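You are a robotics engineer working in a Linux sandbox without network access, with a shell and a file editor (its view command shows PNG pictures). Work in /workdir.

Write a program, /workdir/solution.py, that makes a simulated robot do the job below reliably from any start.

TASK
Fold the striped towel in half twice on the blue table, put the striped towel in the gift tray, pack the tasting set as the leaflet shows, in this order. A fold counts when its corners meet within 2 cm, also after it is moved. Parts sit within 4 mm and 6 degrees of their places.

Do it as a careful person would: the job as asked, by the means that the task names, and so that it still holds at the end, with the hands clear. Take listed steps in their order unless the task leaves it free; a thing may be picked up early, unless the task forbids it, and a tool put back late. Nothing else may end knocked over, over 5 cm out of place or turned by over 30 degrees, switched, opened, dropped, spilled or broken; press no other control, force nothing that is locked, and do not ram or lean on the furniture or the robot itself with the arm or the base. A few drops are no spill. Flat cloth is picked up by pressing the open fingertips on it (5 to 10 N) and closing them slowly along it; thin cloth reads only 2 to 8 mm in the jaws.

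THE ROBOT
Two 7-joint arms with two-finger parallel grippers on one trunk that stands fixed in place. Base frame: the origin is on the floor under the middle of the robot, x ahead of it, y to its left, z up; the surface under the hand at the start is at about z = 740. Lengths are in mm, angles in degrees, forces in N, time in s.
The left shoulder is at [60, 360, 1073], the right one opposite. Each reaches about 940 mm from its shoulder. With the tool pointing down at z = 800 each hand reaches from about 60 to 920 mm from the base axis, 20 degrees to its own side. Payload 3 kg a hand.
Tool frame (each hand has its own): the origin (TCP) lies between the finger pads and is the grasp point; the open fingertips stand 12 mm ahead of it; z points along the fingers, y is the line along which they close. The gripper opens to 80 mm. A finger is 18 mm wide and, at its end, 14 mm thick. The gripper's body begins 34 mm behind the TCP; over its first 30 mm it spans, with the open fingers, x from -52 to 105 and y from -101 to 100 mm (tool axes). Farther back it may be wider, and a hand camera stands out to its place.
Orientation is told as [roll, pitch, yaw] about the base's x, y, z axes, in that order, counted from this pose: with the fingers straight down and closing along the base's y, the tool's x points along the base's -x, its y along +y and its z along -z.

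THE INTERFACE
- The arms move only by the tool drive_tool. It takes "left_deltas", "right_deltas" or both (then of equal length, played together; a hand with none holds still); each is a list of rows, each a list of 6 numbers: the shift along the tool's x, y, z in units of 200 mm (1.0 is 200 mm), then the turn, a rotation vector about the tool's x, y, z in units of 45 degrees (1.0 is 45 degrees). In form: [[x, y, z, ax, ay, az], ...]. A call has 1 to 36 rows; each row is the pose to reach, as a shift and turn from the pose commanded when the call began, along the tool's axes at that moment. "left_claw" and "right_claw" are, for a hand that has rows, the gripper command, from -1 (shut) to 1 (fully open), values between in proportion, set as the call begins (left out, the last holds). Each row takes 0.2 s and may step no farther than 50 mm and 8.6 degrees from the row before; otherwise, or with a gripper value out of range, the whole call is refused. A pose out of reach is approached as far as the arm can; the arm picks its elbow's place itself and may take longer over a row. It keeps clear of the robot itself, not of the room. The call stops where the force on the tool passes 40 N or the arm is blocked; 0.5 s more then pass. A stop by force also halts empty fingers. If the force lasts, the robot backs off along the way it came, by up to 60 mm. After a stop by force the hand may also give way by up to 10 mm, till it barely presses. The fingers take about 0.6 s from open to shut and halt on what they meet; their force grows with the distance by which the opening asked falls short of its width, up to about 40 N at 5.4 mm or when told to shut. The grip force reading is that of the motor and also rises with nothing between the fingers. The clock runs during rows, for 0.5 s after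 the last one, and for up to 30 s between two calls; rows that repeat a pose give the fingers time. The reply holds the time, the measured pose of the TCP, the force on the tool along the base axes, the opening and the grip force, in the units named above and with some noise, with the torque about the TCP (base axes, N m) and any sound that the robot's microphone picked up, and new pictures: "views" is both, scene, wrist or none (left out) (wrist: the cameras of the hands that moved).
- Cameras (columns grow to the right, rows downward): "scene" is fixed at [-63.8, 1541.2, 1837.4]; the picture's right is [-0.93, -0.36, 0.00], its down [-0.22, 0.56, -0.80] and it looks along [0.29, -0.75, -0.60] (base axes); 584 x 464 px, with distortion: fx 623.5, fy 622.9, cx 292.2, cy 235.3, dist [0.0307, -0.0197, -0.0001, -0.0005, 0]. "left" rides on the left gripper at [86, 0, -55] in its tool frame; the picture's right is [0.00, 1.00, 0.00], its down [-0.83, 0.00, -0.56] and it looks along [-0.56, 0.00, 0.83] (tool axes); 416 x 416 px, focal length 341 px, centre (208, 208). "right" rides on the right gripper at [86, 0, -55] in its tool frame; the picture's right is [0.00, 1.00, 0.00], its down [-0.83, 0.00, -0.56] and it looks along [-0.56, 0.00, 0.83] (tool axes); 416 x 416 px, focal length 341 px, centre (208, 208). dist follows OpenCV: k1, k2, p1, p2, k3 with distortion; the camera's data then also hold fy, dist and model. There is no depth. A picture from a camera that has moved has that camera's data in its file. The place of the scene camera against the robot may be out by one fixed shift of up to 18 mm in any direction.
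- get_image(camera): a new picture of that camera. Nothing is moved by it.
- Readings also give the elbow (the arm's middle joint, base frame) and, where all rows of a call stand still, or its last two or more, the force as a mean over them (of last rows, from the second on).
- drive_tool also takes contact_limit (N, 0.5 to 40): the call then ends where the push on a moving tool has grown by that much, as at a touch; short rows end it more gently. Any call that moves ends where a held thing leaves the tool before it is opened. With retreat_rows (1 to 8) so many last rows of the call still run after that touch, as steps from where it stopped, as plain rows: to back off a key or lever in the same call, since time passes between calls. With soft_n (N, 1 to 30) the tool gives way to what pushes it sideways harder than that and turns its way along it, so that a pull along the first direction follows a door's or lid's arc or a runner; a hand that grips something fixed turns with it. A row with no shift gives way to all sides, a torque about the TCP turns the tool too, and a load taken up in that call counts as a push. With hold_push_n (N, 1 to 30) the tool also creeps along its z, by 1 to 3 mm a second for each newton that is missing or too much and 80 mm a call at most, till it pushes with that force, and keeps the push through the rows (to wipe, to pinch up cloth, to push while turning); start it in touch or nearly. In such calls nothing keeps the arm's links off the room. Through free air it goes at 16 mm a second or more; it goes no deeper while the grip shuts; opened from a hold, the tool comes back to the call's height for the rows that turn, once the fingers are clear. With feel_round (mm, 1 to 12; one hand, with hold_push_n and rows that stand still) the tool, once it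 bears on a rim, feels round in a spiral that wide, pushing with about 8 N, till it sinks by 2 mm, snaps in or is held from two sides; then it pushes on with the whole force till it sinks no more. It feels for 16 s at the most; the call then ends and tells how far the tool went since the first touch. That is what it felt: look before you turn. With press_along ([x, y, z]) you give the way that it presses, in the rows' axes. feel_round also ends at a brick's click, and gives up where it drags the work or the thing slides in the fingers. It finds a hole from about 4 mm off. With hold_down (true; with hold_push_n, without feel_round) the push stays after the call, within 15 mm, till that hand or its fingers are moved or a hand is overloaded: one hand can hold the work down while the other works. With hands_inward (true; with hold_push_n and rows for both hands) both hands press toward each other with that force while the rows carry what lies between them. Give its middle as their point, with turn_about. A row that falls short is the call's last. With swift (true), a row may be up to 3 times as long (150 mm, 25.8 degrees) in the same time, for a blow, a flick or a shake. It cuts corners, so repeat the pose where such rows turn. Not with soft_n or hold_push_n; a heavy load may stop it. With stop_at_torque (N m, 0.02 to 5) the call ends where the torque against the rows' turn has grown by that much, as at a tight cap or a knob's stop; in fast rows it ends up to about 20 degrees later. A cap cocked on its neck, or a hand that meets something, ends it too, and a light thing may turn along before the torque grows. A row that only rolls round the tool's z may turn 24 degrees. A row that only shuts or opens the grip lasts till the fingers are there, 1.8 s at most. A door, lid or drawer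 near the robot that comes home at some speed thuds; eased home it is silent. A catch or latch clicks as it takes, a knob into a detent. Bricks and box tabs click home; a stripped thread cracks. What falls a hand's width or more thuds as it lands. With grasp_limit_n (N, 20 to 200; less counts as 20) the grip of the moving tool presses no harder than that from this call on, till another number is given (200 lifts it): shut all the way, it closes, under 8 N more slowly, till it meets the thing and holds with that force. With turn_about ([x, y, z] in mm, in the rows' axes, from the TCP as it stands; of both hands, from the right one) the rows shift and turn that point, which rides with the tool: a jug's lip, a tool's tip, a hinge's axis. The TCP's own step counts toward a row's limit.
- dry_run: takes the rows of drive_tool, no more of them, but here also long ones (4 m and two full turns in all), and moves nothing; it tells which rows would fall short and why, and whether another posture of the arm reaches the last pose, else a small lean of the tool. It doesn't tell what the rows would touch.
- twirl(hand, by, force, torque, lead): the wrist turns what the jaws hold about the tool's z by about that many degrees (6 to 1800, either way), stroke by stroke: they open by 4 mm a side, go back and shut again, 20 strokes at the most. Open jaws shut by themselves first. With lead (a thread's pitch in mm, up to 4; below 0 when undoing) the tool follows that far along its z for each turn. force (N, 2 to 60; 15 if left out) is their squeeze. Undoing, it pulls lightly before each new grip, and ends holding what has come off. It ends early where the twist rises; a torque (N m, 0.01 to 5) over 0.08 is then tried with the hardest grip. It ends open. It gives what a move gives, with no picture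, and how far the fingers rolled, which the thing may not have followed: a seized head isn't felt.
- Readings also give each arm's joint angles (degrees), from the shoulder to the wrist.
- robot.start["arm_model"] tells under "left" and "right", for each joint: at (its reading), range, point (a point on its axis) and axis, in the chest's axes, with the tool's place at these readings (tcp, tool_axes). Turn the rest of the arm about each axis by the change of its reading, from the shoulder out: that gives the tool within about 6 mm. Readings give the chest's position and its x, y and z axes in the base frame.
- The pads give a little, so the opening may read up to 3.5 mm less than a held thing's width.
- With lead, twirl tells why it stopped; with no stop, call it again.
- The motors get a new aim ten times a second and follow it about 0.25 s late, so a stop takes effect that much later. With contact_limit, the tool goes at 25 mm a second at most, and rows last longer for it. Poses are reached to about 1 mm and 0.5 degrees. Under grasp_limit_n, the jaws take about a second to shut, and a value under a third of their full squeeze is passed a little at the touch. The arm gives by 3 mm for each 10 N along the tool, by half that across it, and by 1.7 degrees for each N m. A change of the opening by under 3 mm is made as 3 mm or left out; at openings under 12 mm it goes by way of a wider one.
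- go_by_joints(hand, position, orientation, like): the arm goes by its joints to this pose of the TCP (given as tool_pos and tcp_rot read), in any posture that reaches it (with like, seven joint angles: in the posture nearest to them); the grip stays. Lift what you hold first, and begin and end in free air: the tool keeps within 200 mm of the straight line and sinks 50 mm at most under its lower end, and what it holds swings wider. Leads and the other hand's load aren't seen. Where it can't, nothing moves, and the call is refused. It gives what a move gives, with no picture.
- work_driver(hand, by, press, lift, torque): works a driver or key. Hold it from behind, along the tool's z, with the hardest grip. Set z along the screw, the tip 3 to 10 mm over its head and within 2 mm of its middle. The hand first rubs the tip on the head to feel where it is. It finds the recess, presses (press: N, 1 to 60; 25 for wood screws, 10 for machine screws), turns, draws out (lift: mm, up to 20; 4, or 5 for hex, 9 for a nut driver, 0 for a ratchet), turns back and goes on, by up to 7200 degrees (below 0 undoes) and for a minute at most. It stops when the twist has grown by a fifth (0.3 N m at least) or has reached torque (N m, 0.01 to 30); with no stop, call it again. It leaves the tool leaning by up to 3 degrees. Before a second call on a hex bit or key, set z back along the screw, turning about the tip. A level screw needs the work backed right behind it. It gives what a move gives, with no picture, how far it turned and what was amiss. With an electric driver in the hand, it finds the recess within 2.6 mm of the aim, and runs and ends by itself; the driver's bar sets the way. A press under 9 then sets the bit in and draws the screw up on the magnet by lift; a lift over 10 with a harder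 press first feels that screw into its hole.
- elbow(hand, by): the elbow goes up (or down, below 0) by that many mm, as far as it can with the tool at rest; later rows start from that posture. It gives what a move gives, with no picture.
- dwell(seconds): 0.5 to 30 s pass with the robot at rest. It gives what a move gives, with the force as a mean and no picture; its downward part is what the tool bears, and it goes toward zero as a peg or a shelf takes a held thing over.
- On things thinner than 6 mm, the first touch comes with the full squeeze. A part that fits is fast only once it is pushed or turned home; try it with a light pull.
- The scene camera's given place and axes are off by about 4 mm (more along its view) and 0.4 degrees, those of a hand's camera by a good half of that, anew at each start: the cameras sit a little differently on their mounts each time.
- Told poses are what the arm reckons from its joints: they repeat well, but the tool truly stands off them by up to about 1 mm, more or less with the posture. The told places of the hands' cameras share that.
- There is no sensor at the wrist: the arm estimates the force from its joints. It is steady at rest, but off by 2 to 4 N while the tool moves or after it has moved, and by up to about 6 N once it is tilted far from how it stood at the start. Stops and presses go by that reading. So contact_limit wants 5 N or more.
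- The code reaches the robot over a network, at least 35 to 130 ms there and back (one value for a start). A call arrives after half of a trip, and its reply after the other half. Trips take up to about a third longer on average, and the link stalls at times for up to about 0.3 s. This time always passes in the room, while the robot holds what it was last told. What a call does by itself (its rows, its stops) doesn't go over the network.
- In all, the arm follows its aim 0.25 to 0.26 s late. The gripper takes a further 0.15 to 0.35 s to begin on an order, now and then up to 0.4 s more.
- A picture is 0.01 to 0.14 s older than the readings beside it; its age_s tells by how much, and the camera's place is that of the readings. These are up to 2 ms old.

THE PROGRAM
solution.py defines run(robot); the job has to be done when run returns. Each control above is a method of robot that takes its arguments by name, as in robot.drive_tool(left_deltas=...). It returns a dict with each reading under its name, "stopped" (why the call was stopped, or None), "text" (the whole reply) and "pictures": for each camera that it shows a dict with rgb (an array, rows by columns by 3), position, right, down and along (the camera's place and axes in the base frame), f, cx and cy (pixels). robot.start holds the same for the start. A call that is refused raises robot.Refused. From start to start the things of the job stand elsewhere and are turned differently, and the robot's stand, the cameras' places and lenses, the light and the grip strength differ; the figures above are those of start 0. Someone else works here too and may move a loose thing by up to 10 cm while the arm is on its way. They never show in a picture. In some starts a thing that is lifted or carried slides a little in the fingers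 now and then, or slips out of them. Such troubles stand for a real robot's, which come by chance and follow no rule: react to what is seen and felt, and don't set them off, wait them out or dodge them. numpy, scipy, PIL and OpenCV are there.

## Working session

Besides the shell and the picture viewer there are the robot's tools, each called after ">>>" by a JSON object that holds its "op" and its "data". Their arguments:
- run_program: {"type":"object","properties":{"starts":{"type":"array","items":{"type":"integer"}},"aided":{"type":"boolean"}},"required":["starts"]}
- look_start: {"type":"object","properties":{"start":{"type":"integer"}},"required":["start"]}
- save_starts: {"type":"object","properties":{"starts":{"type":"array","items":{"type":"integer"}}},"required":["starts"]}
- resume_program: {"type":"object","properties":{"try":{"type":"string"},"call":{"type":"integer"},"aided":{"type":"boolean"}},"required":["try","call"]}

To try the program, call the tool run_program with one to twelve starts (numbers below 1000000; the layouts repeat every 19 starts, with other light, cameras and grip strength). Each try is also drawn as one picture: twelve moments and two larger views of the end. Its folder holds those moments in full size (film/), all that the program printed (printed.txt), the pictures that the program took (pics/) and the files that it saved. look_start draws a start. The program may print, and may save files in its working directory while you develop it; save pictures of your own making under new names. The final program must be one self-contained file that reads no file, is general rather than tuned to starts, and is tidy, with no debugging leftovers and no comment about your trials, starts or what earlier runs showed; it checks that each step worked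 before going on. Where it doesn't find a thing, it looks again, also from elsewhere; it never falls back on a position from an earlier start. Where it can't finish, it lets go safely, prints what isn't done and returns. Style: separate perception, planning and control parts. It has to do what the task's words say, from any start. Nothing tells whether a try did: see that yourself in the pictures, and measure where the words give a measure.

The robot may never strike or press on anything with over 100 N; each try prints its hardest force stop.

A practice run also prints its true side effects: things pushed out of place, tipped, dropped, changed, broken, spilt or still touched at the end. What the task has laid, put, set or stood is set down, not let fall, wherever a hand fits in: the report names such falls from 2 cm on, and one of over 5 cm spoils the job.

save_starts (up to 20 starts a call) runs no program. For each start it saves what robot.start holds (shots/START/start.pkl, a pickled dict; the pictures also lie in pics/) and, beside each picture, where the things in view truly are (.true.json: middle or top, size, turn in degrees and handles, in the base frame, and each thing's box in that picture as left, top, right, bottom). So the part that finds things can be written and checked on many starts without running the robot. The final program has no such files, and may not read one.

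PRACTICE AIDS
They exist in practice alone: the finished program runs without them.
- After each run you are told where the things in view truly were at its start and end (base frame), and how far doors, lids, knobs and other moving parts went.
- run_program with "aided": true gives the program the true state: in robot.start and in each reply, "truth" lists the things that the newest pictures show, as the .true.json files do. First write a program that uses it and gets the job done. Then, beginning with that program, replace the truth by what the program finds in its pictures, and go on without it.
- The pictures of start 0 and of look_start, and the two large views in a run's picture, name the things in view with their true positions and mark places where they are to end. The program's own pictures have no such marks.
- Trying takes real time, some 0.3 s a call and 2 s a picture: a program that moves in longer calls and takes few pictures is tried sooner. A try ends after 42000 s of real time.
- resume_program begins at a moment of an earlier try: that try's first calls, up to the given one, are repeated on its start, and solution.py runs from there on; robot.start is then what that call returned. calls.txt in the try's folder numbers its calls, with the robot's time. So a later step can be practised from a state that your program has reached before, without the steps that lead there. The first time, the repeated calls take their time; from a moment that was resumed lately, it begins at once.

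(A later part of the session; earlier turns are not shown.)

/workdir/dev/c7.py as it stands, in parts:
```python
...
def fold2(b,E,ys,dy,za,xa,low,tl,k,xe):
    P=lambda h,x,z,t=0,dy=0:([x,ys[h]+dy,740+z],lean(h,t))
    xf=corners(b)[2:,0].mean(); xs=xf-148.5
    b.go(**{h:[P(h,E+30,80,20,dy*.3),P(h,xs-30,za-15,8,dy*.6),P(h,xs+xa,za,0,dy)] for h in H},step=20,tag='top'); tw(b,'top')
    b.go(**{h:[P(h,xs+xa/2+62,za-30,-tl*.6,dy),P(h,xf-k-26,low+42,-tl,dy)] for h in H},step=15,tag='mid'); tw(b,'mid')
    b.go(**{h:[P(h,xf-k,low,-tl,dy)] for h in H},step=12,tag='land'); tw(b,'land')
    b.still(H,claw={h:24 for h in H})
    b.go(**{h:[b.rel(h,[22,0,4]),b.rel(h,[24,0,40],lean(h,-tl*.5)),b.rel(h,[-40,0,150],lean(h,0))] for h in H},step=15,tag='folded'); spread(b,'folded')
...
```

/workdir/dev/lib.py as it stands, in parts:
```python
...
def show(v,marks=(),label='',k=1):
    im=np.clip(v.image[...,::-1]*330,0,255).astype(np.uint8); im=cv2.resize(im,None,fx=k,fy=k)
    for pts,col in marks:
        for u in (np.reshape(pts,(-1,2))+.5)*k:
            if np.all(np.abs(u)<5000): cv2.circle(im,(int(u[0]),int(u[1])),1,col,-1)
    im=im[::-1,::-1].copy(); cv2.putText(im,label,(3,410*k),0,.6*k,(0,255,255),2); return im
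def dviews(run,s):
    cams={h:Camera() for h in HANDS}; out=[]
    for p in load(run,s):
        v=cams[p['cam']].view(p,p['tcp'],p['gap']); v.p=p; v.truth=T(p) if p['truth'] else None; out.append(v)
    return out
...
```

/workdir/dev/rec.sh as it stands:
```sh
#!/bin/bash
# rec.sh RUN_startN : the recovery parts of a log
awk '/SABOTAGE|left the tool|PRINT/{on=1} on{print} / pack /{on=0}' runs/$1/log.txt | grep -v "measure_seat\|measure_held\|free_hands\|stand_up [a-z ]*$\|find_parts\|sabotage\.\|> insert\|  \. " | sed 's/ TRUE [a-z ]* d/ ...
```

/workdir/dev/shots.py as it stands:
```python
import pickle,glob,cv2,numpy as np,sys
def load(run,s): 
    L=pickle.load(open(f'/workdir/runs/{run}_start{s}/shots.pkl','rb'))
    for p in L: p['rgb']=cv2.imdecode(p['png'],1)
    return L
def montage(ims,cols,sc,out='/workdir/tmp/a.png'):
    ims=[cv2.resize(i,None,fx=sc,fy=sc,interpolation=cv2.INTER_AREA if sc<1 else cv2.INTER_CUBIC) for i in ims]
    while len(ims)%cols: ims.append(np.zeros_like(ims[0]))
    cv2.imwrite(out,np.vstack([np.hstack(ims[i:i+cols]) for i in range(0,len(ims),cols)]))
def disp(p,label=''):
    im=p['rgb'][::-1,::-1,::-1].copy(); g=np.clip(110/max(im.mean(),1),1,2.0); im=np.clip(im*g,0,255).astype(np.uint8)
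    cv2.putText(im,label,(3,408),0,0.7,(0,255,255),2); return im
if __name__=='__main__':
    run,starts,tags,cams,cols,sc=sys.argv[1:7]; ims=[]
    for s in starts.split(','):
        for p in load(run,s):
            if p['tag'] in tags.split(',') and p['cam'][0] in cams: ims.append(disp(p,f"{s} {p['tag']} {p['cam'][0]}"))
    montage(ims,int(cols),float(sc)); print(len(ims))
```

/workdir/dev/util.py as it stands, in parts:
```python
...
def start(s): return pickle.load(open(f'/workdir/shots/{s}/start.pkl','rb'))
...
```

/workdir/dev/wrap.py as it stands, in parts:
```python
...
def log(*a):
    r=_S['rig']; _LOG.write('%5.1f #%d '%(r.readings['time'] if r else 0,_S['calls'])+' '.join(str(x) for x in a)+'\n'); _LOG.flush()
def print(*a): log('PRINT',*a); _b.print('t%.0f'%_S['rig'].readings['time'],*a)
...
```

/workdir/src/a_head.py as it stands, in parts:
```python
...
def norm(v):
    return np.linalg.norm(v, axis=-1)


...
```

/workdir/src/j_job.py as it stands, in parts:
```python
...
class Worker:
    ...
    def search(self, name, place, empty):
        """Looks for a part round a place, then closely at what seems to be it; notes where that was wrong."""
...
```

```bash
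cd /workdir; cat > /tmp/q.py <<'E'
exec(open('/workdir/dev/lib.py').read())
ims=[]
for s,calls in((162,(135,137,141,143)),(160,(241,243,257,259)),):
  V=dviews('042',s)
  print([(v.p['call'],v.p['tag']) for v in V if calls[0]-8<v.p['call']<=calls[-1]])
  L=[v for v in V if calls[0]-3<v.p['call']<=calls[-1]][-4:]
  ims.append(np.hstack([show(v,[],'%d %d'%(s,v.p['call'])) for v in L]))
cv2.imwrite('tmp/a.png',np.vstack(ims))
E
python3 /tmp/q.py; dev/rec.sh 042_start160 170 | sed -n '8,70p'
```

```text
[(133, 'watch/search/find'), (135, 'watch/search/find'), (137, 'watch/search/find'), (139, 'watch/search/find'), (141, 'watch/search/find'), (143, 'confirm/pick/stand_up')]
[(235, 'watch/search/find'), (237, 'watch/search/find'), (239, 'watch/search/find'), (241, 'watch/search/find'), (243, 'confirm/pick/stand_up'), (245, 'confirm/pick/stand_up'), (249, 'watch/search/find'), (251, 'watch/search/find'), (253, 'watch/search/find'), (255, 'watch/search/find'), (257, 'watch/search/find'), (259, 'confirm/pick/stand_up')]
265.6 #124 MOVED tea caddy [509,-489,853] [538,-507,783] tilt 52 ['stay','pack','keep_at']
278.9 #131 spot red caddy c[ 536 -253 42] t19 dir -133 sc 0.28 d[1.6,-253.6,0.6] tilt 52 (7.7s)
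301.6 #137 examine red caddy c[ 550 -240 14] t79 dir 94 sc 0.10 d[-11.9,-266.5,29.1] tilt 52 (2.3s)
301.6 #137 spot red caddy c[ 539 -510 35] t90 dir -29 sc 0.24 d[-1.4,2.5,8.1] tilt 52 (8.1s)
328.8 #143 examine red caddy c[ 538 -508 41] t52 dir -29 sc 0.34 d[-0.3,0.5,1.9] tilt 52 (2.5s)
328.8 #143 > pick red caddy (right yaw -29 pitch 0 cost 1)
338.3 #145 confirm red caddy [ 515.8 -495.2 22.3] tilt 52.1 sc 0.34 moved 0.4 d[0.1,0.4,1] tilt 52 
340 #147 confirm red caddy [ 515.4 -494.8 23.6] tilt 52.1 sc 0.34 moved 0.6 d[0.5,0,-0.3] tilt 52 
343.3 #149 feel False z 54.5 off [0.5,0.8,0.2] j [-8,133,9,22,4] 
345.2 #150 landing [511.2,-4.7,765.2] [118.4 38. 0. ] tilt 90 dir 157 
357 #153 feel True z 25.3 off [0.5,0.2,5.1] j [7,119,-82,38,-41] 
368.9 #157 straighten right [-6,-37,0,152,0,65,0]
377.5 #162 spot red caddy c[527 -12 25] t90 dir -23 sc 0.51 d[1.1,-0.7,0] tilt 90 (5.0s)
398.9 #167 straighten right [-6,-37,0,152,0,65,0]
409.7 #171 examine red caddy c[529 -13 25] t90 dir 157 sc 0.48 d[-1.1,-0.1,0] tilt 90 
409.7 #171 > pick red caddy (right yaw 157 pitch 49 cost 22)
413.6 #173 confirm red caddy [558. -24.9 25.3] tilt 90 sc 0.48 moved 0.7 d[-0.5,-0.3,-0.3] tilt 90 
415.3 #175 confirm red caddy [557.4 -24.9 25.7] tilt 90 sc 0.48 moved 0.6 d[0.1,-0.3,-0.7] tilt 90 
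418.2 #177 feel False z 32.6 off [0.1,-0.4,0.1] j [0,120,-87,45,-32] 
420.2 #178 landing [568.9,-16.9,794.3] [100.6 -41. 0. ] tilt 0 dir -70 
426 #180 feel True z 55.1 off [0.1,-0.1,5.8] j [42,100,4,52,-117] 
438 #183 straighten right [-19,-38,11,152,7,65,-6]
446.6 #187 straighten right [-7,-37,0,152,0,65,0]
452.1 #190 spot red caddy c[566 -13 32] t0 dir 0 sc 0.65 d[-0.9,1.7,0] tilt 0 (4.7s)
452.1 #190 > pick red caddy (right yaw 54 pitch 0 cost 0)
461 #192 confirm red caddy [565.2 -11.3 0. ] tilt 0 sc 0.89 moved 1.6 d[-0.2,0.3,0] tilt 0 
462.8 #194 confirm red caddy [564.9 -10.8 0. ] tilt 0 sc 0.83 moved 0.5 d[0.1,-0.2,0] tilt 0 
465.8 #196 feel False z 49.4 off [-0.4,0,-0.6] j [11,111,-12,32,-11] 
477.1 #202 feel True z 54.5 off [0.5,-0.1,4.3] j [-6,149,8,13,-5] 
481.3 #206 pack red caddy [ 475.3 -478.7 5. ] tilt 0 sc 0.68 d[-0.3,-0.3,0] tilt 0 (1.3s)
514.2 #226 SABOTAGE cup aim
520.5 #228 MOVED tasting cup [573,-510,847] [537,-501,770] tilt 89 ['stay','pack','keep_at']
533.5 #235 spot cup c[ 535 -501 37] t77 dir -21 sc 0.32 d[1.7,0.4,-6.5] tilt 89 (7.1s)
555.3 #241 examine cup c[ 539 -503 40] t153 dir -0 sc 0.26 d[-1.7,2.4,-9.8] tilt 89 (2.3s)
555.3 #241 > pick cup (right yaw -0 pitch 0 cost 0)
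563.5 #243 confirm cup [ 524.6 -502.4 62.1] tilt 153 sc 0.26 moved 2.9 d[1,1.5,-9.8] tilt 89 
565.2 #245 PRINT Trying again: the cup is not where it should be.
575.2 #251 spot cup c[ 544 -506 22] t167 dir -39 sc 0.26 d[-6.9,4.7,8.1] tilt 89 (6.2s)
596 #257 examine cup c[ 539 -505 40] t155 dir 30 sc 0.26 d[-1.5,3.8,-10] tilt 89 (2.3s)
596 #257 > pick cup (right yaw 30 pitch 0 cost 46)
603.2 #259 confirm cup [ 526.7 -510. 62.5] tilt 155.3 sc 0.26 moved 2.8 d[1.2,3.8,-9.8] tilt 89 
604.9 #261 PRINT Trying again: the cup is not where it should be.
616.3 #267 spot cup c[ 537 -501 31] t90 dir 162 sc 0.27 d[0.3,-0.1,-0.6] tilt 89 (6.8s)
637.7 #273 examine cup c[ 539 -505 40] t158 dir 10 sc 0.26 d[-2,3.6,-10.1] tilt 89 (2.3s)
637.7 #273 > pick cup (right yaw 10 pitch 0 cost 0)
645.8 #275 confirm cup [ 524.9 -505.8 63.2] tilt 157.8 sc 0.26 moved 4.8 d[2.8,3.1,-10.1] tilt 89 
647.5 #277 PRINT Trying again: the cup is not where it should be.
657.5 #283 spot cup c[ 538 -502 35] t73 dir -24 sc 0.29 d[-0.5,1.2,-5.1] tilt 89 (6.5s)
668.9 #284 straighten right [-30,-28,1,145,0,62,0]
681.4 #291 examine cup c[ 539 -504 40] t158 dir 8 sc 0.26 d[-2.1,2.9,-9.8] tilt 89 (2.2s)
681.4 #291 > pick cup (right yaw 8 pitch 0 cost 0)
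689.3 #293 confirm cup [ 524.8 -505. 63. ] tilt 158.2 sc 0.26 moved 5.1 d[3,2.7,-9.8] tilt 89 
691 #295 confirm cup [ 521.8 -502.1 63.2] tilt 158.2 sc 0.26 moved 4.1 d[6,-0.1,-10] tilt 89 
694 #297 feel False z 55.2 off [-0,-0,0.3] j [5,139,-5,19,-21] 
696.3 #298 PRINT Trying again: the jaws missed the cup.
708.2 #304 spot cup c[ 547 -509 20] t166 dir -37 sc 0.26 d[-8.1,4.1,9.7] tilt 89 (7.0s)
729.9 #310 examine cup c[ 541 -507 39] t156 dir 36 sc 0.24 d[-2.1,2.1,-8.9] tilt 89 (2.3s)
729.9 #310 > pick cup (right yaw 36 pitch -12 cost 69)
737.1 #312 confirm cup [ 534. -516.1 61.8] tilt 156.1 sc 0.24 moved 3.2 d[-3.2,5.1,-8.9] tilt 89 
738.9 #314 PRINT Trying again: the cup is not where it should be.
750.7 #320 spot cup c[ 545 -508 28] t165 dir -33 sc 0.27 d[-5.7,2.7,2.1] tilt 89 (6.5s)
771.8 #326 examine cup c[ 541 -508 40] t158 dir 14 sc 0.26 d[-2.1,2.7,-10.2] tilt 89 (2.5s)
771.8 #326 > pick cup (right yaw 14 pitch 0 cost 0)
```

View /workdir/tmp/a.png

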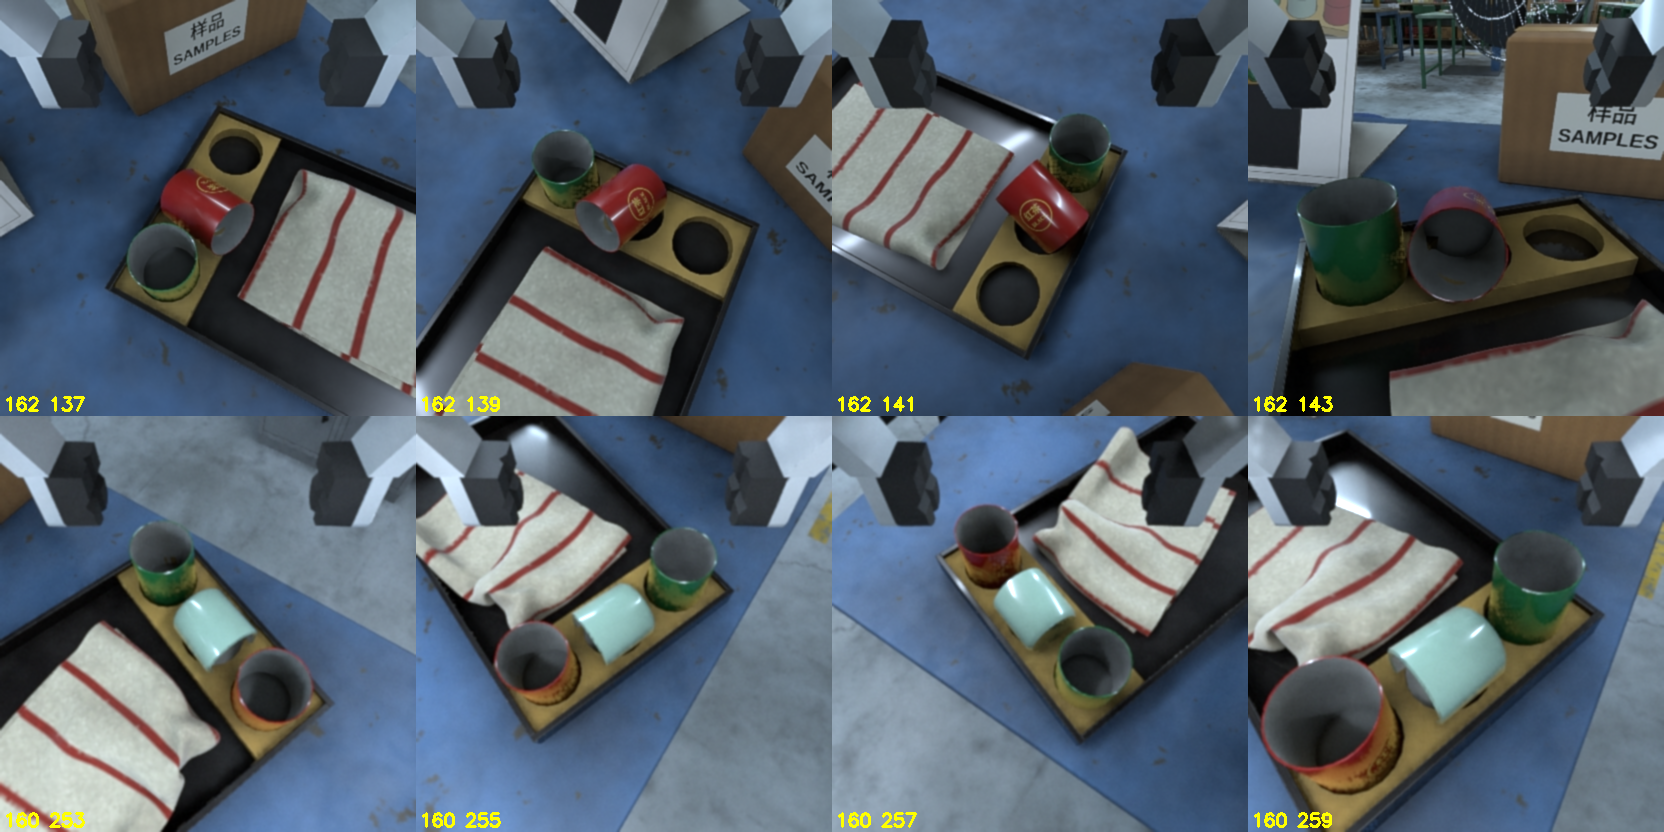

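```bash
cd /workdir; for f in runs/0[23][0-9]_*/log.txt runs/04*/log.txt; do awk -v f=$(echo $f | cut -d/ -f2) '/> pick /{p=$0; sab=0} /SABOTAGE/{sab=1} /feel /{fe=$1} /left the tool/ && !/PRINT/ && !sab{ n=p; sub(/.*> pick /,"",n); sub(/ \(.*/,"",n); m=$0; sub(/.*\[\(\[/,"",m); sub(/\].*/,"",m); k=$0; sub(/.*\)\] /,"",k); print f, n, "dt",$1-fe, m, k}' $f; done | sed "s/'//g; s/move, //" | cut -c1-130
```

```text
020_start10  dt 0 STOPPED stopped in row 5 (left hand): the held thing left the tool; the commanded pose is now the  [[596.3, 207.
020_start5  dt 0 STOPPED stopped in row 7 (right hand): the held thing left the tool; the commanded pose is now the [[472.4, -135.
020_start5  dt 0 STOPPED stopped in row 3 (left hand): the held thing left the tool; the commanded pose is now the  [[515.8, 470.9
024_start10 green lid dt 4.3 599.4, 113.6, 777.3 [travel, set_down, pack]
024_start12 green caddy dt 3.8 549.0, -25.2, 808.1 [travel, insert, pack]
024_start12 infuser dt 3.7 396.9, -42.1, 802.0 [travel, insert, pack]
024_start15 red caddy dt 3.5 345.3, 167.4, 833.5 [travel, set_down, move_aside]
024_start15 green lid dt 5.3 484.3, -135.3, 772.2 [travel, insert, pack]
024_start2 green caddy dt 10.1 520.4, 105.4, 808.4 [travel, insert, pack]
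028_start1 red lid dt 2.1 416.2, 141.8, 789.8 [travel, set_down, move_aside]
028_start15 red caddy dt 4 346.6, 166.5, 833.1 [travel, set_down, move_aside]
032_start136 red caddy dt 5.4 591.5, -236.4, 808.8 [travel, insert, pack]
032_start137 green caddy dt 3.6 565.5, -25.9, 808.6 [travel, insert, pack]
032_start138 red caddy dt 2.9 398.7, 16.2, 808.9 [travel, insert, pack]
032_start139 red caddy dt 6.4 576.2, -515.7, 842.8 [travel, insert, pack]
032_start142 red caddy dt 4.4 509.2, -86.4, 807.1 [travel, insert, pack]
032_start142 red lid dt 5.6 549.6, -254.5, 798.3 [travel, insert, pack]
040_start136 green caddy dt 4.3 537.5, -64.1, 807.5 [travel, insert, pack]
040_start137 red caddy dt 3.5 566.3, -53.6, 808.5 [travel, insert, pack]
040_start137 green lid dt 4.7 575.0, -125.5, 792.3 [travel, stand_up, keep_at]
040_start141 green caddy dt 2.5 441.2, -12.2, 803.6 [stay, set_jaws, pick, stand_up]
040_start141 green caddy dt 2.4 451.4, -16.9, 803.6 [stay, set_jaws, pick, stand_up]
042_start156 cup dt 3.4 616.1, -58.9, 799.3 [travel, insert, pack]
```

```bash
cd /workdir; cat dev/cloth.py; python3 dev/cloth.py 040 042
```

```text
import re,sys,glob,ast,numpy as np
np.set_printoptions(precision=0,suppress=True,linewidth=200,legacy='1.25')
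def corners(l):
    m=re.search(r'TRUE (\[\[.*?\]\])',l); return np.array(ast.literal_eval(m.group(1)),float) if m else None
for run in sys.argv[1:]:
  for f in sorted(glob.glob(f'/workdir/runs/{run}_start*/log.txt'),key=lambda f:int(re.search(r'start(\d+)',f).group(1))):
    L=open(f).read().split('\n'); s=re.search(r'start(\d+)',f).group(1)
    i=[k for k,l in enumerate(L) if '> lay_in_tray' in l]; j=[k for k,l in enumerate(L) if 'share_in_tray' in l]
    if not i or not j: continue
    a=corners([l for l in L[:i[0]] if 'find_cloth' in l][-1]); b=corners(L[j[-1]])
    pin=[l for l in L[i[0]:j[-1]] if 'pinch (' in l]; gap=[re.search(r"', ([\d.]+)",p).group(1) for p in pin]
    tray=[l for l in L if 'find_tray' in l][0]; row=float(re.search(r'row=([-\d.]+)',tray).group(1))
    final=(row-127+90+90)%180-90-90; rot=np.radians(final+127); R=np.array([[np.cos(rot),-np.sin(rot)],[np.sin(rot),np.cos(rot)]])
    d=lambda c:max(np.linalg.norm(p-q) for p in c for q in c)
    if b is None or a is None: continue
    print(run,s,'before',(a-a[2])[[0,1,3],:2].astype(int).tolist(),'all %.0f'%d(a),'| gap',gap,'turn %.0f'%np.degrees(rot),'after',((b-b[2])[[0,1,3],:2]@R).round().astype(int).tolist(),'all %.0f'%d(b))
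040 134 before [[1, 5], [-8, 6], [0, 3]] all 11 | gap ['3.9'] turn 96 after [[2, 1], [-9, 2], [1, 1]] all 11
040 136 before [[0, 8], [-4, 7], [0, 3]] all 11 | gap ['3.6'] turn 73 after [[0, 3], [-7, 3], [0, 0]] all 10
040 137 before [[9, -6], [-3, -4], [-6, -1]] all 16 | gap ['4.8'] turn 68 after [[7, -7], [-9, -6], [-6, -2]] all 16
040 141 before [[0, 5], [-4, 4], [-1, 3]] all 9 | gap ['3.4'] turn -19 after [[1, -1], [-6, -1], [1, 0]] all 9
040 144 before [[0, 6], [-8, 5], [0, 3]] all 11 | gap ['4.3'] turn 44 after [[2, -1], [-14, -3], [2, -1]] all 17
040 145 before [[3, 3], [-1, 2], [0, 3]] all 8 | gap ['3.7'] turn 3 after [[4, -2], [-4, -3], [2, -1]] all 9
040 146 before [[1, 6], [-5, 6], [-1, 5]] all 9 | gap ['7.2'] turn 68 after [[3, 1], [-6, 2], [1, 0]] all 9
040 147 before [[3, 3], [-1, 1], [0, 2]] all 7 | gap ['3.3'] turn 2 after [[5, -1], [-2, -2], [2, 0]] all 8
040 148 before [[0, 5], [-7, 5], [0, 2]] all 10 | gap ['3.8'] turn 101 after [[3, -2], [-7, -4], [1, 0]] all 10
040 149 before [[2, 5], [-3, 4], [0, 3]] all 9 | gap ['3.9'] turn 101 after [[3, -1], [-4, 0], [0, 1]] all 8
040 150 before [[2, 5], [-6, 4], [-1, 4]] all 9 | gap ['3.3'] turn 66 after [[2, 1], [-7, 1], [0, 0]] all 9
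040 151 before [[4, 9], [0, 8], [-1, 4]] all 12 | gap ['3.6'] turn 108 after [[3, 1], [-4, 0], [0, 1]] all 8
042 152 before [[-1, 6], [-10, 7], [-1, 4]] all 13 | gap ['4.2'] turn 102 after [[1, 2], [-8, 2], [1, 1]] all 10
042 153 before [[-1, 5], [-10, 5], [0, 3]] all 12 | gap ['4.0'] turn 96 after [[-1, 2], [-11, 3], [1, 1]] all 12
042 154 before [[-1, 5], [-7, 5], [0, 3]] all 10 | gap ['3.8'] turn 83 after [[0, 1], [-7, 0], [1, 0]] all 9
042 155 before [[2, 6], [-5, 6], [0, 3]] all 10 | gap ['3.6'] turn 72 after [[1, 3], [-7, 3], [1, 1]] all 10
042 156 before [[12, -7], [2, -6], [-5, 0]] all 19 | gap ['4.0'] turn 67 after [[10, -11], [-9, -16], [-4, -2]] all 19
042 157 before [[1, 4], [-4, 4], [0, 3]] all 8 | gap ['3.7'] turn 13 after [[4, -2], [-5, -2], [2, 0]] all 9
042 158 before [[-2, 7], [-8, 6], [0, 4]] all 12 | gap ['7.4'] turn -5 after [[1, 3], [-7, 2], [2, 0]] all 10
042 159 before [[1, 5], [-4, 4], [0, 2]] all 8 | gap ['4.0'] turn -4 after [[4, 0], [-4, -1], [2, -1]] all 9
042 160 before [[3, 7], [-1, 5], [0, 3]] all 9 | gap ['4.0'] turn -19 after [[1, 3], [-4, -3], [1, 0]] all 9
042 161 before [[-1, 8], [-10, 9], [0, 4]] all 14 | gap ['3.7'] turn 93 after [[-1, 0], [-11, 3], [0, 0]] all 12
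042 162 before [[1, 6], [-6, 6], [0, 3]] all 10 | gap ['3.7'] turn 118 after [[3, -1], [-6, 0], [0, 1]] all 9
042 163 before [[0, 5], [-5, 5], [0, 3]] all 10 | gap ['3.4'] turn 44 after [[1, 0], [-6, 1], [1, -1]] all 9
```

```bash
cd /workdir; for r in 042_start156 040_start137 042_start155; do echo == $r; awk '/find_cloth/{n++} n>=1{print} /> lay_in_tray/{exit}' runs/$r/log.txt | grep -v "confirm\|feel\|measure_held\|find_parts\|find_tray\|blue_begins" | sed 's/\.0\b//g; s/, /,/g; s/  */ /g' | cut -c1-250 | awk '!/ \. TRUE/ || (++k%4==0)' | head -24; done
```

```text
== 042_start156
 2.6 #2 find_cloth False 
 5.8 #4 find_cloth [[346.4,122.1],[364.6,-267.7],[664.7,-254.5],[645.4,139]] sides [299.9 392.1] TRUE [[346,121,741],[368,-273,742],[664,-257,741],[643,136,744]] pairs 395 394 all 494 
 13.6 #8 survey (Table(edge=341.05546043136775,right=-687,left=516),[array([-0.1,-3.9, 1.2]),array([-2.3, 2.1, 0.6])],[4,4]) (8.2s)
 13.6 #8 > pick green caddy (left yaw -39 pitch 0 cost 0)
 43.8 #21 > set_down left [420,222,740]
 55.9 #27 > pick red lid (left yaw -52 pitch 0 cost 0)
 65.7 #34 > set_down left [582,204,740]
 77.6 #41 find_cloth [[350.1,132.9],[367.6,-262.5],[666.2,-250.7],[649.4,131.5]] sides [299.1 389.2] TRUE [[349,129,741],[371,-267,742],[666,-252,741],[642,130,741]] pairs 397 383 all 496 
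 77.6 #41 > fold_once
 88.5 #46 pinch ('right',2.4,[32,24,7,147,-18,8,55]) 
 97.4 #50 pinch ('left',2.2,[37,56,-2,80,2,43,36]) 
115.8 #57 find_cloth [[373.9,65.6],[375.8,-135.1],[670.7,-138.5],[674.5,58.3]] sides [297.8 198.8] TRUE [[373,61,743],[377,59,741],[675,56,741],[669,56,743]] pairs 5 6 all 302 
130 #64 find_cloth [[342,64.7],[342,-135.2],[621.3,-138],[623.7,58.8]] sides [280.5 198.4] TRUE [[323,61,738],[327,59,737],[625,57,741],[618,57,743]] pairs 5 7 all 302 
130 #64 > fold_again
139.2 #68 . TRUE [[344,51,782],[343,51,773],[625,57,741],[618,57,743]] pairs 9 7 all 284 [[375,42,45],[376,-106,44]]
146.5 #71 scoop_up gaps 2.6 2.6 
149.4 #72 . TRUE [[493,44,895],[493,45,889],[623,59,741],[616,59,743]] pairs 6 7 all 202 [[492,41,144],[493,-109,145]]
155.3 #76 . TRUE [[620,46,775],[616,48,769],[624,59,741],[618,59,743]] pairs 7 6 all 37 [[607,41,27],[607,-108,28]]
164.9 #80 find_cloth [[483,67.4],[469.9,-134.1],[619.8,-143.5],[629.8,55.8]] sides [148.8 200.8] TRUE [[635,52,746],[625,53,748],[623,59,741],[618,59,743]] pairs 10 5 all 19 
164.9 #80 > lay_in_tray
== 040_start137
 2.8 #2 find_cloth False 
 5.4 #4 find_cloth [[345.3,119.2],[364.5,-269.4],[664.8,-254.9],[644.5,135.6]] sides [300.2 390.1] TRUE [[346,121,741],[368,-273,742],[664,-257,741],[643,136,744]] pairs 395 394 all 494 
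 12.9 #8 survey (Table(edge=340.1783724879782,right=-687,left=510),[array([-1.2, 3.1, 1.6]),array([ 2.1,-0.5,-1.1])],[4,4]) (7.3s)
 12.9 #8 > pick green caddy (left yaw -39 pitch 0 cost 0)
 41.3 #21 > set_down left [690,420,740]
 52.7 #27 > pick red lid (left yaw -42 pitch 0 cost 0)
 62.8 #34 > set_down left [420,204,740]
 73.1 #41 find_cloth [[348.8,133],[368.4,-262.2],[667.1,-248.1],[648,131.5]] sides [299.1 387.9] TRUE [[348,131,741],[372,-266,742],[667,-250,741],[640,132,741]] pairs 398 383 all 497 
 73.1 #41 > fold_once
 82.5 #46 pinch ('right',2.6,[34,24,6,147,-17,8,54]) 
 93.8 #50 pinch ('left',3.7,[31,55,4,81,-5,42,40]) 
112 #57 find_cloth [[371.1,65.3],[375.3,-133.7],[670.2,-135.3],[672.3,57.9]] sides [298.1 196.1] TRUE [[371,61,743],[376,59,741],[674,59,742],[667,58,743]] pairs 6 7 all 303 
125.5 #64 find_cloth [[342.1,64],[342,-133.3],[621.1,-133.9],[622,58.7]] sides [279.5 195. ] TRUE [[322,61,737],[327,59,736],[624,60,742],[617,59,743]] pairs 5 7 all 302 
125.5 #64 > fold_again
134.3 #68 . TRUE [[341,55,780],[342,54,771],[624,60,742],[617,59,743]] pairs 9 7 all 286 [[374,42,44],[374,-107,44]]
139.2 #71 scoop_up gaps 2.6 2.6 
141.9 #72 . TRUE [[492,50,896],[491,50,888],[622,61,742],[616,60,743]] pairs 8 6 all 202 [[491,42,144],[492,-108,144]]
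147.5 #76 . TRUE [[618,51,774],[614,54,766],[624,61,742],[618,60,743]] pairs 9 6 all 34 [[607,41,28],[606,-108,28]]
156.6 #80 find_cloth [[479.7,66.2],[468.8,-132.7],[618.1,-138.7],[630.3,59.4]] sides [150.1 198.8] TRUE [[633,55,744],[621,57,749],[624,61,741],[618,60,743]] pairs 13 6 all 16 
156.6 #80 > lay_in_tray
== 042_start155
 2.7 #2 find_cloth [[361.5,105.9],[358.3,-286.5],[658.9,-288.2],[660.7,107.8]] sides [299.9 394.2] TRUE [[361,106,741],[363,-288,742],[660,-287,741],[658,108,741]] pairs 394 395 all 494 
 10.8 #6 survey (Table(edge=291.2659929360223,right=-690,left=516),[array([-0.9,-1.7, 2.5]),array([ 1.9, 1.5,-0.9])],[3,3]) (7.1s)
 10.8 #6 > pick cup (left yaw -40 pitch 0 cost 0)
 28.4 #13 > set_down left [564,204,740]
 35.7 #18 > pick red lid (left yaw -27 pitch 0 cost 0)
 44.8 #25 > set_down left [438,204,740]
 56 #32 find_cloth [[361.5,103.8],[360.1,-285.8],[659.9,-287.4],[661.5,106.1]] sides [299.9 391.5] TRUE [[361,106,741],[363,-288,742],[660,-287,741],[658,108,741]] pairs 394 395 all 494 
 56 #32 > fold_once
 69.2 #37 pinch ('right',2.6,[25,23,9,149,-27,8,62]) 
 76.8 #41 pinch ('left',2.2,[33,60,5,71,-7,47,40]) 
 96.5 #48 find_cloth [[326.1,62.8],[326.5,-138.1],[622.2,-140.7],[625.5,63.2]] sides [297.6 202.4] TRUE [[325,62,743],[327,59,741],[624,58,741],[624,62,743]] pairs 4 4 all 299 
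109.5 #55 find_cloth [[291,60.8],[291,-138.8],[572.6,-140.8],[575.2,62.8]] sides [282.9 201.6] TRUE [[275,61,739],[277,59,737],[574,59,741],[573,62,743]] pairs 3 4 all 299 
109.5 #55 > fold_again
118.9 #59 . TRUE [[292,55,776],[291,54,769],[574,59,741],[573,62,743]] pairs 7 4 all 284 [[325,39,44],[326,-110,44]]
123.8 #62 scoop_up gaps 2.6 2.6 
126.5 #63 . TRUE [[444,62,889],[443,59,886],[578,59,741],[577,62,743]] pairs 4 4 all 200 [[444,46,144],[444,-105,144]]
132.4 #67 . TRUE [[574,61,767],[568,61,765],[580,59,741],[580,62,743]] pairs 6 4 all 27 [[562,45,28],[569,-104,28]]
141.6 #71 find_cloth [[429.7,67.9],[428,-133.7],[577.7,-138.7],[581.6,66.8]] sides [150.9 203.5] TRUE [[582,65,744],[575,65,747],[580,59,741],[580,62,742]] pairs 8 3 all 10 
141.6 #71 > lay_in_tray
```

```bash
cd /workdir; cat src/d_table.py | sed -n '55,117p'; cat > dev/fold2.py <<'E'
import re,sys,glob,ast,numpy as np
np.set_printoptions(precision=1,suppress=True,linewidth=200,legacy='1.25')
def tr(l):
    m=re.search(r'TRUE (\[\[.*?\]\])',l); return np.array(ast.literal_eval(m.group(1)),float)
def me(l): return np.array(ast.literal_eval(re.search(r'find_cloth (\[\[.*?\]\])',l).group(1)))
R=[]
for run in sys.argv[1:]:
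  for f in sorted(glob.glob(f'/workdir/runs/{run}_start*/log.txt'),key=lambda f:int(re.search(r'start(\d+)',f).group(1))):
    L=open(f).read().split('\n'); s=int(re.search(r'start(\d+)',f).group(1))
    try:
        a=[k for k,l in enumerate(L) if '> fold_once' in l][-1]; b=[k for k,l in enumerate(L) if '> fold_again' in l][-1]; c=[k for k,l in enumerate(L) if '> lay_in_tray' in l][0]
        F=[l for l in L[a:b] if 'find_cloth [' in l]; first,last=F[0],F[-1]; fin=[l for l in L[b:c] if 'find_cloth [' in l][-1]
        m0,m1,t1,t2=me(first),me(last),tr(last),tr(fin)
        dots=[l for l in L[b:c] if '  . TRUE' in l]; hand=[np.array(ast.literal_eval(re.search(r'all \d+ (\[\[.*\]\])',l).group(1))) for l in dots]
        land=min([h for h in hand if len(h)==2 and h[0][0]>m1[0,0]+200],key=lambda h:h[0][2])
    except Exception as e: continue
    edge=m1[0,0]; over=edge-(m1[3,0]-(m0[3,0]-m0[0,0])); tover=edge-t1[:2,0].min()
    R.append([s%19,over,tover,t2[:2,0].max()-land[0][0],t2[:2,0].mean()-t2[2:,0].mean(),t2[2:,0].max()-land[0][0],m1[0,1]-t1[:2,1].mean(),m1[3,1]-t1[2:,1].mean(),m1[3,1]-m1[0,1],t2[:2,1].mean()-t2[2:,1].mean(),max(np.linalg.norm(p-q) for p in t2 for q in t2)])
R=np.array(R); print('layout over trueover outer-TCP dx far-TCP ey0 ey3 slope dy all'); print(R[np.argsort(R[:,0])]); print(R.mean(0),R.std(0))
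print(np.corrcoef(R.T)[[3,4,9]].round(2).tolist())
E
python3 dev/fold2.py 032 040 042
```

```text
    """Where some view sees the table's own top."""
    return morph((blueness(overhead(views)) > 0.135).any(0), cv2.MORPH_CLOSE, 15)


def find_table(views):
    top = max(patches(morph(bare_table(views), cv2.MORPH_OPEN, 15)), key=np.sum, default=None)
    if top is None or top.sum() * CELL ** 2 < 1e5:
        return None
    first = np.argmax(top.sum(1) * CELL > 300)
    ys = MAP[0, top[first + 4:first + 200].sum(0) * CELL > 45, 1]
    return measure_edge(views, Table(MAP[first, 0, 0], ys.min(), ys.max()))


def blue_begins(views, x, right, left, height, reaches):
    """The x, near a given one, from which on the table's blue is seen between two values of y."""
    def outline(values, _):
        return *line(above((values[0], right), height), above((values[0], left), height), 120), np.full(120, True)

    return fit_outline(views, outline, [x], [5.0], reaches, onto_table).values[0]


def measure_edge(views, table):
    """The table with its near edge measured anew."""
    return table._replace(edge=blue_begins(views, *table, 0, (6, 3)))


def on_table(table, points, margin=0.0):
    x, y = points[..., 0], points[..., 1]
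    return (x > table.edge + margin) & (y > table.right + margin) & (y < table.left - margin)


def cloth_patch(views, table, height):
    """The striped white patch on the table."""
    tones = overhead(views, height)
    white = usually((tones[..., 0] > -1.15) & (np.abs(blueness(tones) + 0.02) < 0.085), tones) & on_table(table, MAP)
    red = usually((tones[..., 1] > 0.09) & (tones[..., 2] > -0.07), tones) & on_table(table, MAP)
    stripes = red & morph(white, cv2.MORPH_CLOSE, 20)
    sheets = patches(morph(morph(white | stripes, cv2.MORPH_CLOSE, 9), cv2.MORPH_OPEN, 66))
    sheet = max(sheets, key=lambda patch: (patch & stripes).sum(), default=None)
    if sheet is None or (sheet & stripes).sum() * CELL ** 2 < 400:
        return None
    return morph(sheet, cv2.MORPH_DILATE, 15) & (white | red)


def find_cloth(views, table, height):
    """The corners of the towel, open or folded, as far as it lies on the table."""
    def outline(values, _):
        corners = [above(corner, height) for corner in values.reshape(4, 2)]
        points, tangents = joined(line(0.95 * a + 0.05 * b, 0.05 * a + 0.95 * b, 30)
                                  for a, b in zip(corners, corners[1:] + corners[:1]))
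        return points, tangents, np.full(len(points), True)

    patch = cloth_patch(views, table, height)
    if patch is None:
        return None
    return fit_outline(views, outline, rectangle(patch).ravel(), [10.0] * 8, (12, 6, 3), onto_table).values.reshape(4, 2)


def count_folds(corners):
    """How often the towel has been folded, going by its size; None if it is out of shape."""
    sizes = [(TOWEL_DEPTH, TOWEL_WIDTH), (TOWEL_DEPTH - 9, STRIP_WIDTH), (PACKAGE_DEPTH, STRIP_WIDTH)]
    misfits = np.abs(np.subtract(sizes, sides(corners))).max(1)
    return int(np.argmin(misfits)) if misfits.min() < 30 else None
layout over trueover outer-TCP dx far-TCP ey0 ey3 slope dy all
[[  0.   15.3  15.   21.   -5.   22.    0.    3.7   4.7   4.5  13.2]
 [  1.   17.7  16.   22.  -27.5  45.    1.2   4.4   1.7   2.5  34.5]
 [  1.   18.3  18.2  22.   -5.5  23.   -0.5   1.8  -0.7   3.5  12.2]
 [  1.   15.6  15.   20.   -3.5  19.    1.3   4.3   1.5   4.   11.2]
 [  2.   19.1  18.   14.   -0.5  11.   -1.1   2.3   3.9   6.5  12.1]
 [  2.   18.2  17.   22.   -4.   23.    0.4   3.6   2.2   3.5  10.5]
 [  3.   16.   16.   21.   -2.   21.    0.2   4.1   2.9   6.   10.7]
 [  3.   18.1  17.   23.  -30.5  49.    0.3   4.    3.7   4.5  37.5]
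 [  3.   15.2  16.   20.   -1.5  18.    0.8   2.3   2.    4.5   9.8]
 [  4.   21.3  20.1  26.    6.   17.    4.   -0.8  -5.3  -4.5  15.8]
 [  4.   23.9  22.1  20.    1.5  14.    4.7   0.5  -6.7  -6.5  17.8]
 [  4.   18.9  19.   28.    9.5  16.    4.7   1.8  -5.9  -6.5  18.6]
 [  5.   18.1  18.   23.   -1.5  22.    0.9   3.   -0.9   2.5   8.2]
 [  5.   17.1  16.   16.   -4.   15.    0.6   3.4   3.8   4.5  13.9]
 [  6.   19.7  18.   20.   -1.5  19.    1.9   3.5   2.6   0.   10. ]
 [  6.   17.8  17.   22.   -5.   24.   -0.6   2.3   1.9   4.5  11.7]
 [  7.   17.8  17.   17.   -2.5  15.    0.3   1.8  -1.5   0.5  13.2]
 [  7.   18.9  16.   23.   -1.5  22.    2.    3.4   1.4   3.5   8.2]
 [  8.   17.8  17.   21.    1.   18.    0.2   2.3   1.1   4.5   8.7]
 [  8.   20.4  17.   22.   -1.5  22.    1.    1.8   0.8   3.    9. ]
 [  9.   20.1  18.   16.   -3.   15.   -2.1   0.9   4.    3.   11.7]
 [  9.   17.5  16.   20.   -5.5  21.   -1.2   2.3   1.5   6.5  14.4]
 [ 10.   18.9  17.   20.   -2.5  19.   -0.9   2.7   1.6   4.5  10.4]
 [ 11.   18.3  16.   22.   -4.   22.    0.9   2.2   1.3   4.   11.2]
 [ 11.   21.5  19.   22.   -2.5  22.   -0.3   2.    1.8   3.5   9.9]
 [ 12.   20.   19.   22.    1.   19.    1.7   1.1  -1.6   1.    8.3]
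 [ 13.   16.8  19.   24.   -1.5  23.    2.    5.4   2.4   3.5   9.3]
 [ 14.   15.   18.   22.    1.   19.    0.1   0.4   1.8   1.    7.1]
 [ 15.    2.4   0.5  20.   -3.5  20.    0.3   2.    3.7   4.    9.9]
 [ 16.   19.9  18.   22.   -0.5  20.    1.    1.3  -1.2   3.    9.4]
 [ 17.   18.1  17.   22.   -1.5  20.    2.1   3.6  -1.    2.5   9.4]
 [ 18.   20.8  20.   22.    2.5  18.    0.6   3.5   2.4   6.5  12. ]]
[ 7.3 18.  17.  21.2 -3.1 21.   0.8  2.5  0.9  2.8 12.8] [5.  3.4 3.3 2.7 7.4 7.4 1.5 1.3 2.8 3.2 6.5]
[[0.09, 0.11, 0.18, 1.0, 0.09, 0.33, 0.58, -0.01, -0.48, -0.42, 0.14], [0.29, 0.13, 0.19, 0.09, 1.0, -0.9, 0.31, -0.45, -0.42, -0.35, -0.77], [0.12, -0.32, -0.34, -0.42, -0.35, 0.19, -0.81, 0.51, 0.84, 1.0, -0.15]]
```

```bash
cd /workdir; cat >> dev/fold2.py <<'E'
E
sed -e 's/    R.append(\[s%19.*/    R.append([s%19,m1[3,1]-m1[0,1],m1[2,1]-m1[1,1],m0[3,1]-m0[0,1],m0[2,1]-m0[1,1],t1[2:,1].mean()-t1[:2,1].mean(),m1[3,1]-m1[0,1]+4-(t2[:2,1].mean()-t2[2:,1].mean())+3,t2[:2,0].mean()-t2[2:,0].mean(),m1[0,1]-m1[1,1],m1[3,1]-m1[2,1],over])/' -e '/^R=np.array/,$d' dev/fold2.py > /tmp/f3.py; cat >> /tmp/f3.py <<'E'
R=np.array(R); R=R[np.abs(R[:,7])<20]; print('layout L R L0 R0 trueslope needed dx wnear wfar over'); print(R[np.argsort(R[:,0])][::2]); print(R.mean(0),R.std(0))
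y=R[:,6]
for cols in([],[1],[2],[1,2],[5],[1,2,3,4],[8,9]):
    A=np.c_[np.ones(len(R)),R[:,cols]]; c=np.linalg.lstsq(A,y,rcond=None)[0]; print(cols,c.round(2).tolist(),(A@c-y).std().round(2),np.abs(A@c-y).max().round(1))
E
python3 /tmp/f3.py 028 032 040 042
```

```text
layout L R L0 R0 trueslope needed dx wnear wfar over
[[  0.    2.5  -0.5   3.2  -2.    0.5   7.   -3.5 201.4 204.4   0.3]
 [  1.    1.5  -3.3   0.6  -3.1  -1.5   4.5  -3.5 198.7 203.5  15.6]
 [  1.   -0.7  -2.7  -1.5  -2.7  -3.    2.8  -5.5 198.  200.   18.3]
 [  2.    3.9  -0.8   0.4  -2.6   0.5   4.4  -0.5 196.5 201.2  19.1]
 [  3.    2.9  -1.3   1.   -1.8  -1.    3.9  -2.  197.8 202.   16. ]
 [  3.    2.   -2.    0.4  -2.6   0.5   4.5  -1.5 199.6 203.6  15.2]
 [  4.   -6.7  -0.9  -7.   -0.7  -2.5   6.8   1.5 197.8 192.   23.9]
 [  4.   -5.3  -0.6  -7.4  -1.6  -0.5   6.2   6.  197.3 192.6  21.3]
 [  5.   -0.9  -5.1  -2.8  -5.2  -3.    3.6  -1.5 197.6 201.8  18.1]
 [  6.    2.6  -0.2   1.    0.3   1.    9.6  -1.5 197.2 200.   19.7]
 [  6.    2.8   0.4  -8.5 -13.5   1.    5.8  -5.5 197.4 199.8   0.2]
 [  7.    1.4  -3.8   0.6  -3.4   0.    4.9  -1.5 195.9 201.1  18.9]
 [  8.    0.8  -2.8  -3.1  -5.3   0.    4.8  -1.5 197.2 200.8  20.4]
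 [  9.    1.5  -3.7   0.4  -2.9  -2.    2.   -5.5 198.2 203.4  17.5]
 [  9.    4.   -1.    2.4  -0.2   1.    8.   -3.  196.5 201.5  20.1]
 [ 11.    0.6  -2.  -13.9 -15.8   0.    5.1  -3.  200.3 202.9  -0.3]
 [ 11.    1.8  -2.4   1.6  -1.1  -0.5   5.3  -2.5 196.9 201.1  21.5]
 [ 13.    2.4  -1.3   0.6  -2.8  -1.    5.9  -1.5 198.9 202.6  16.8]
 [ 15.   -0.5   0.2   1.1   0.1  -1.    6.   -2.5 196.4 195.7   0.4]
 [ 16.   -1.2  -2.4  -2.7  -2.4  -1.5   2.8  -0.5 197.5 198.7  19.9]
 [ 17.   -1.   -2.6  -2.5  -3.9  -2.5   3.5  -1.5 198.2 199.8  18.1]]
[  7.4   0.9  -1.6  -0.2  -1.8  -0.6   5.5  -1.3 197.7 200.1  12.7] [5.  2.8 1.6 3.8 4.1 1.6 2.  3.8 1.3 2.6 8.9]
[] [5.47] 1.97 5.0
[1] [5.31, 0.19] 1.9 4.6
[2] [6.75, 0.82] 1.49 3.3
[1, 2] [6.82, -0.03, 0.85] 1.48 3.2
[5] [5.94, 0.82] 1.48 4.1
[1, 2, 3, 4] [6.9, -0.22, 0.94, 0.18, -0.15] 1.46 3.3
[8, 9] [19.44, 0.02, -0.09] 1.96 5.0
```

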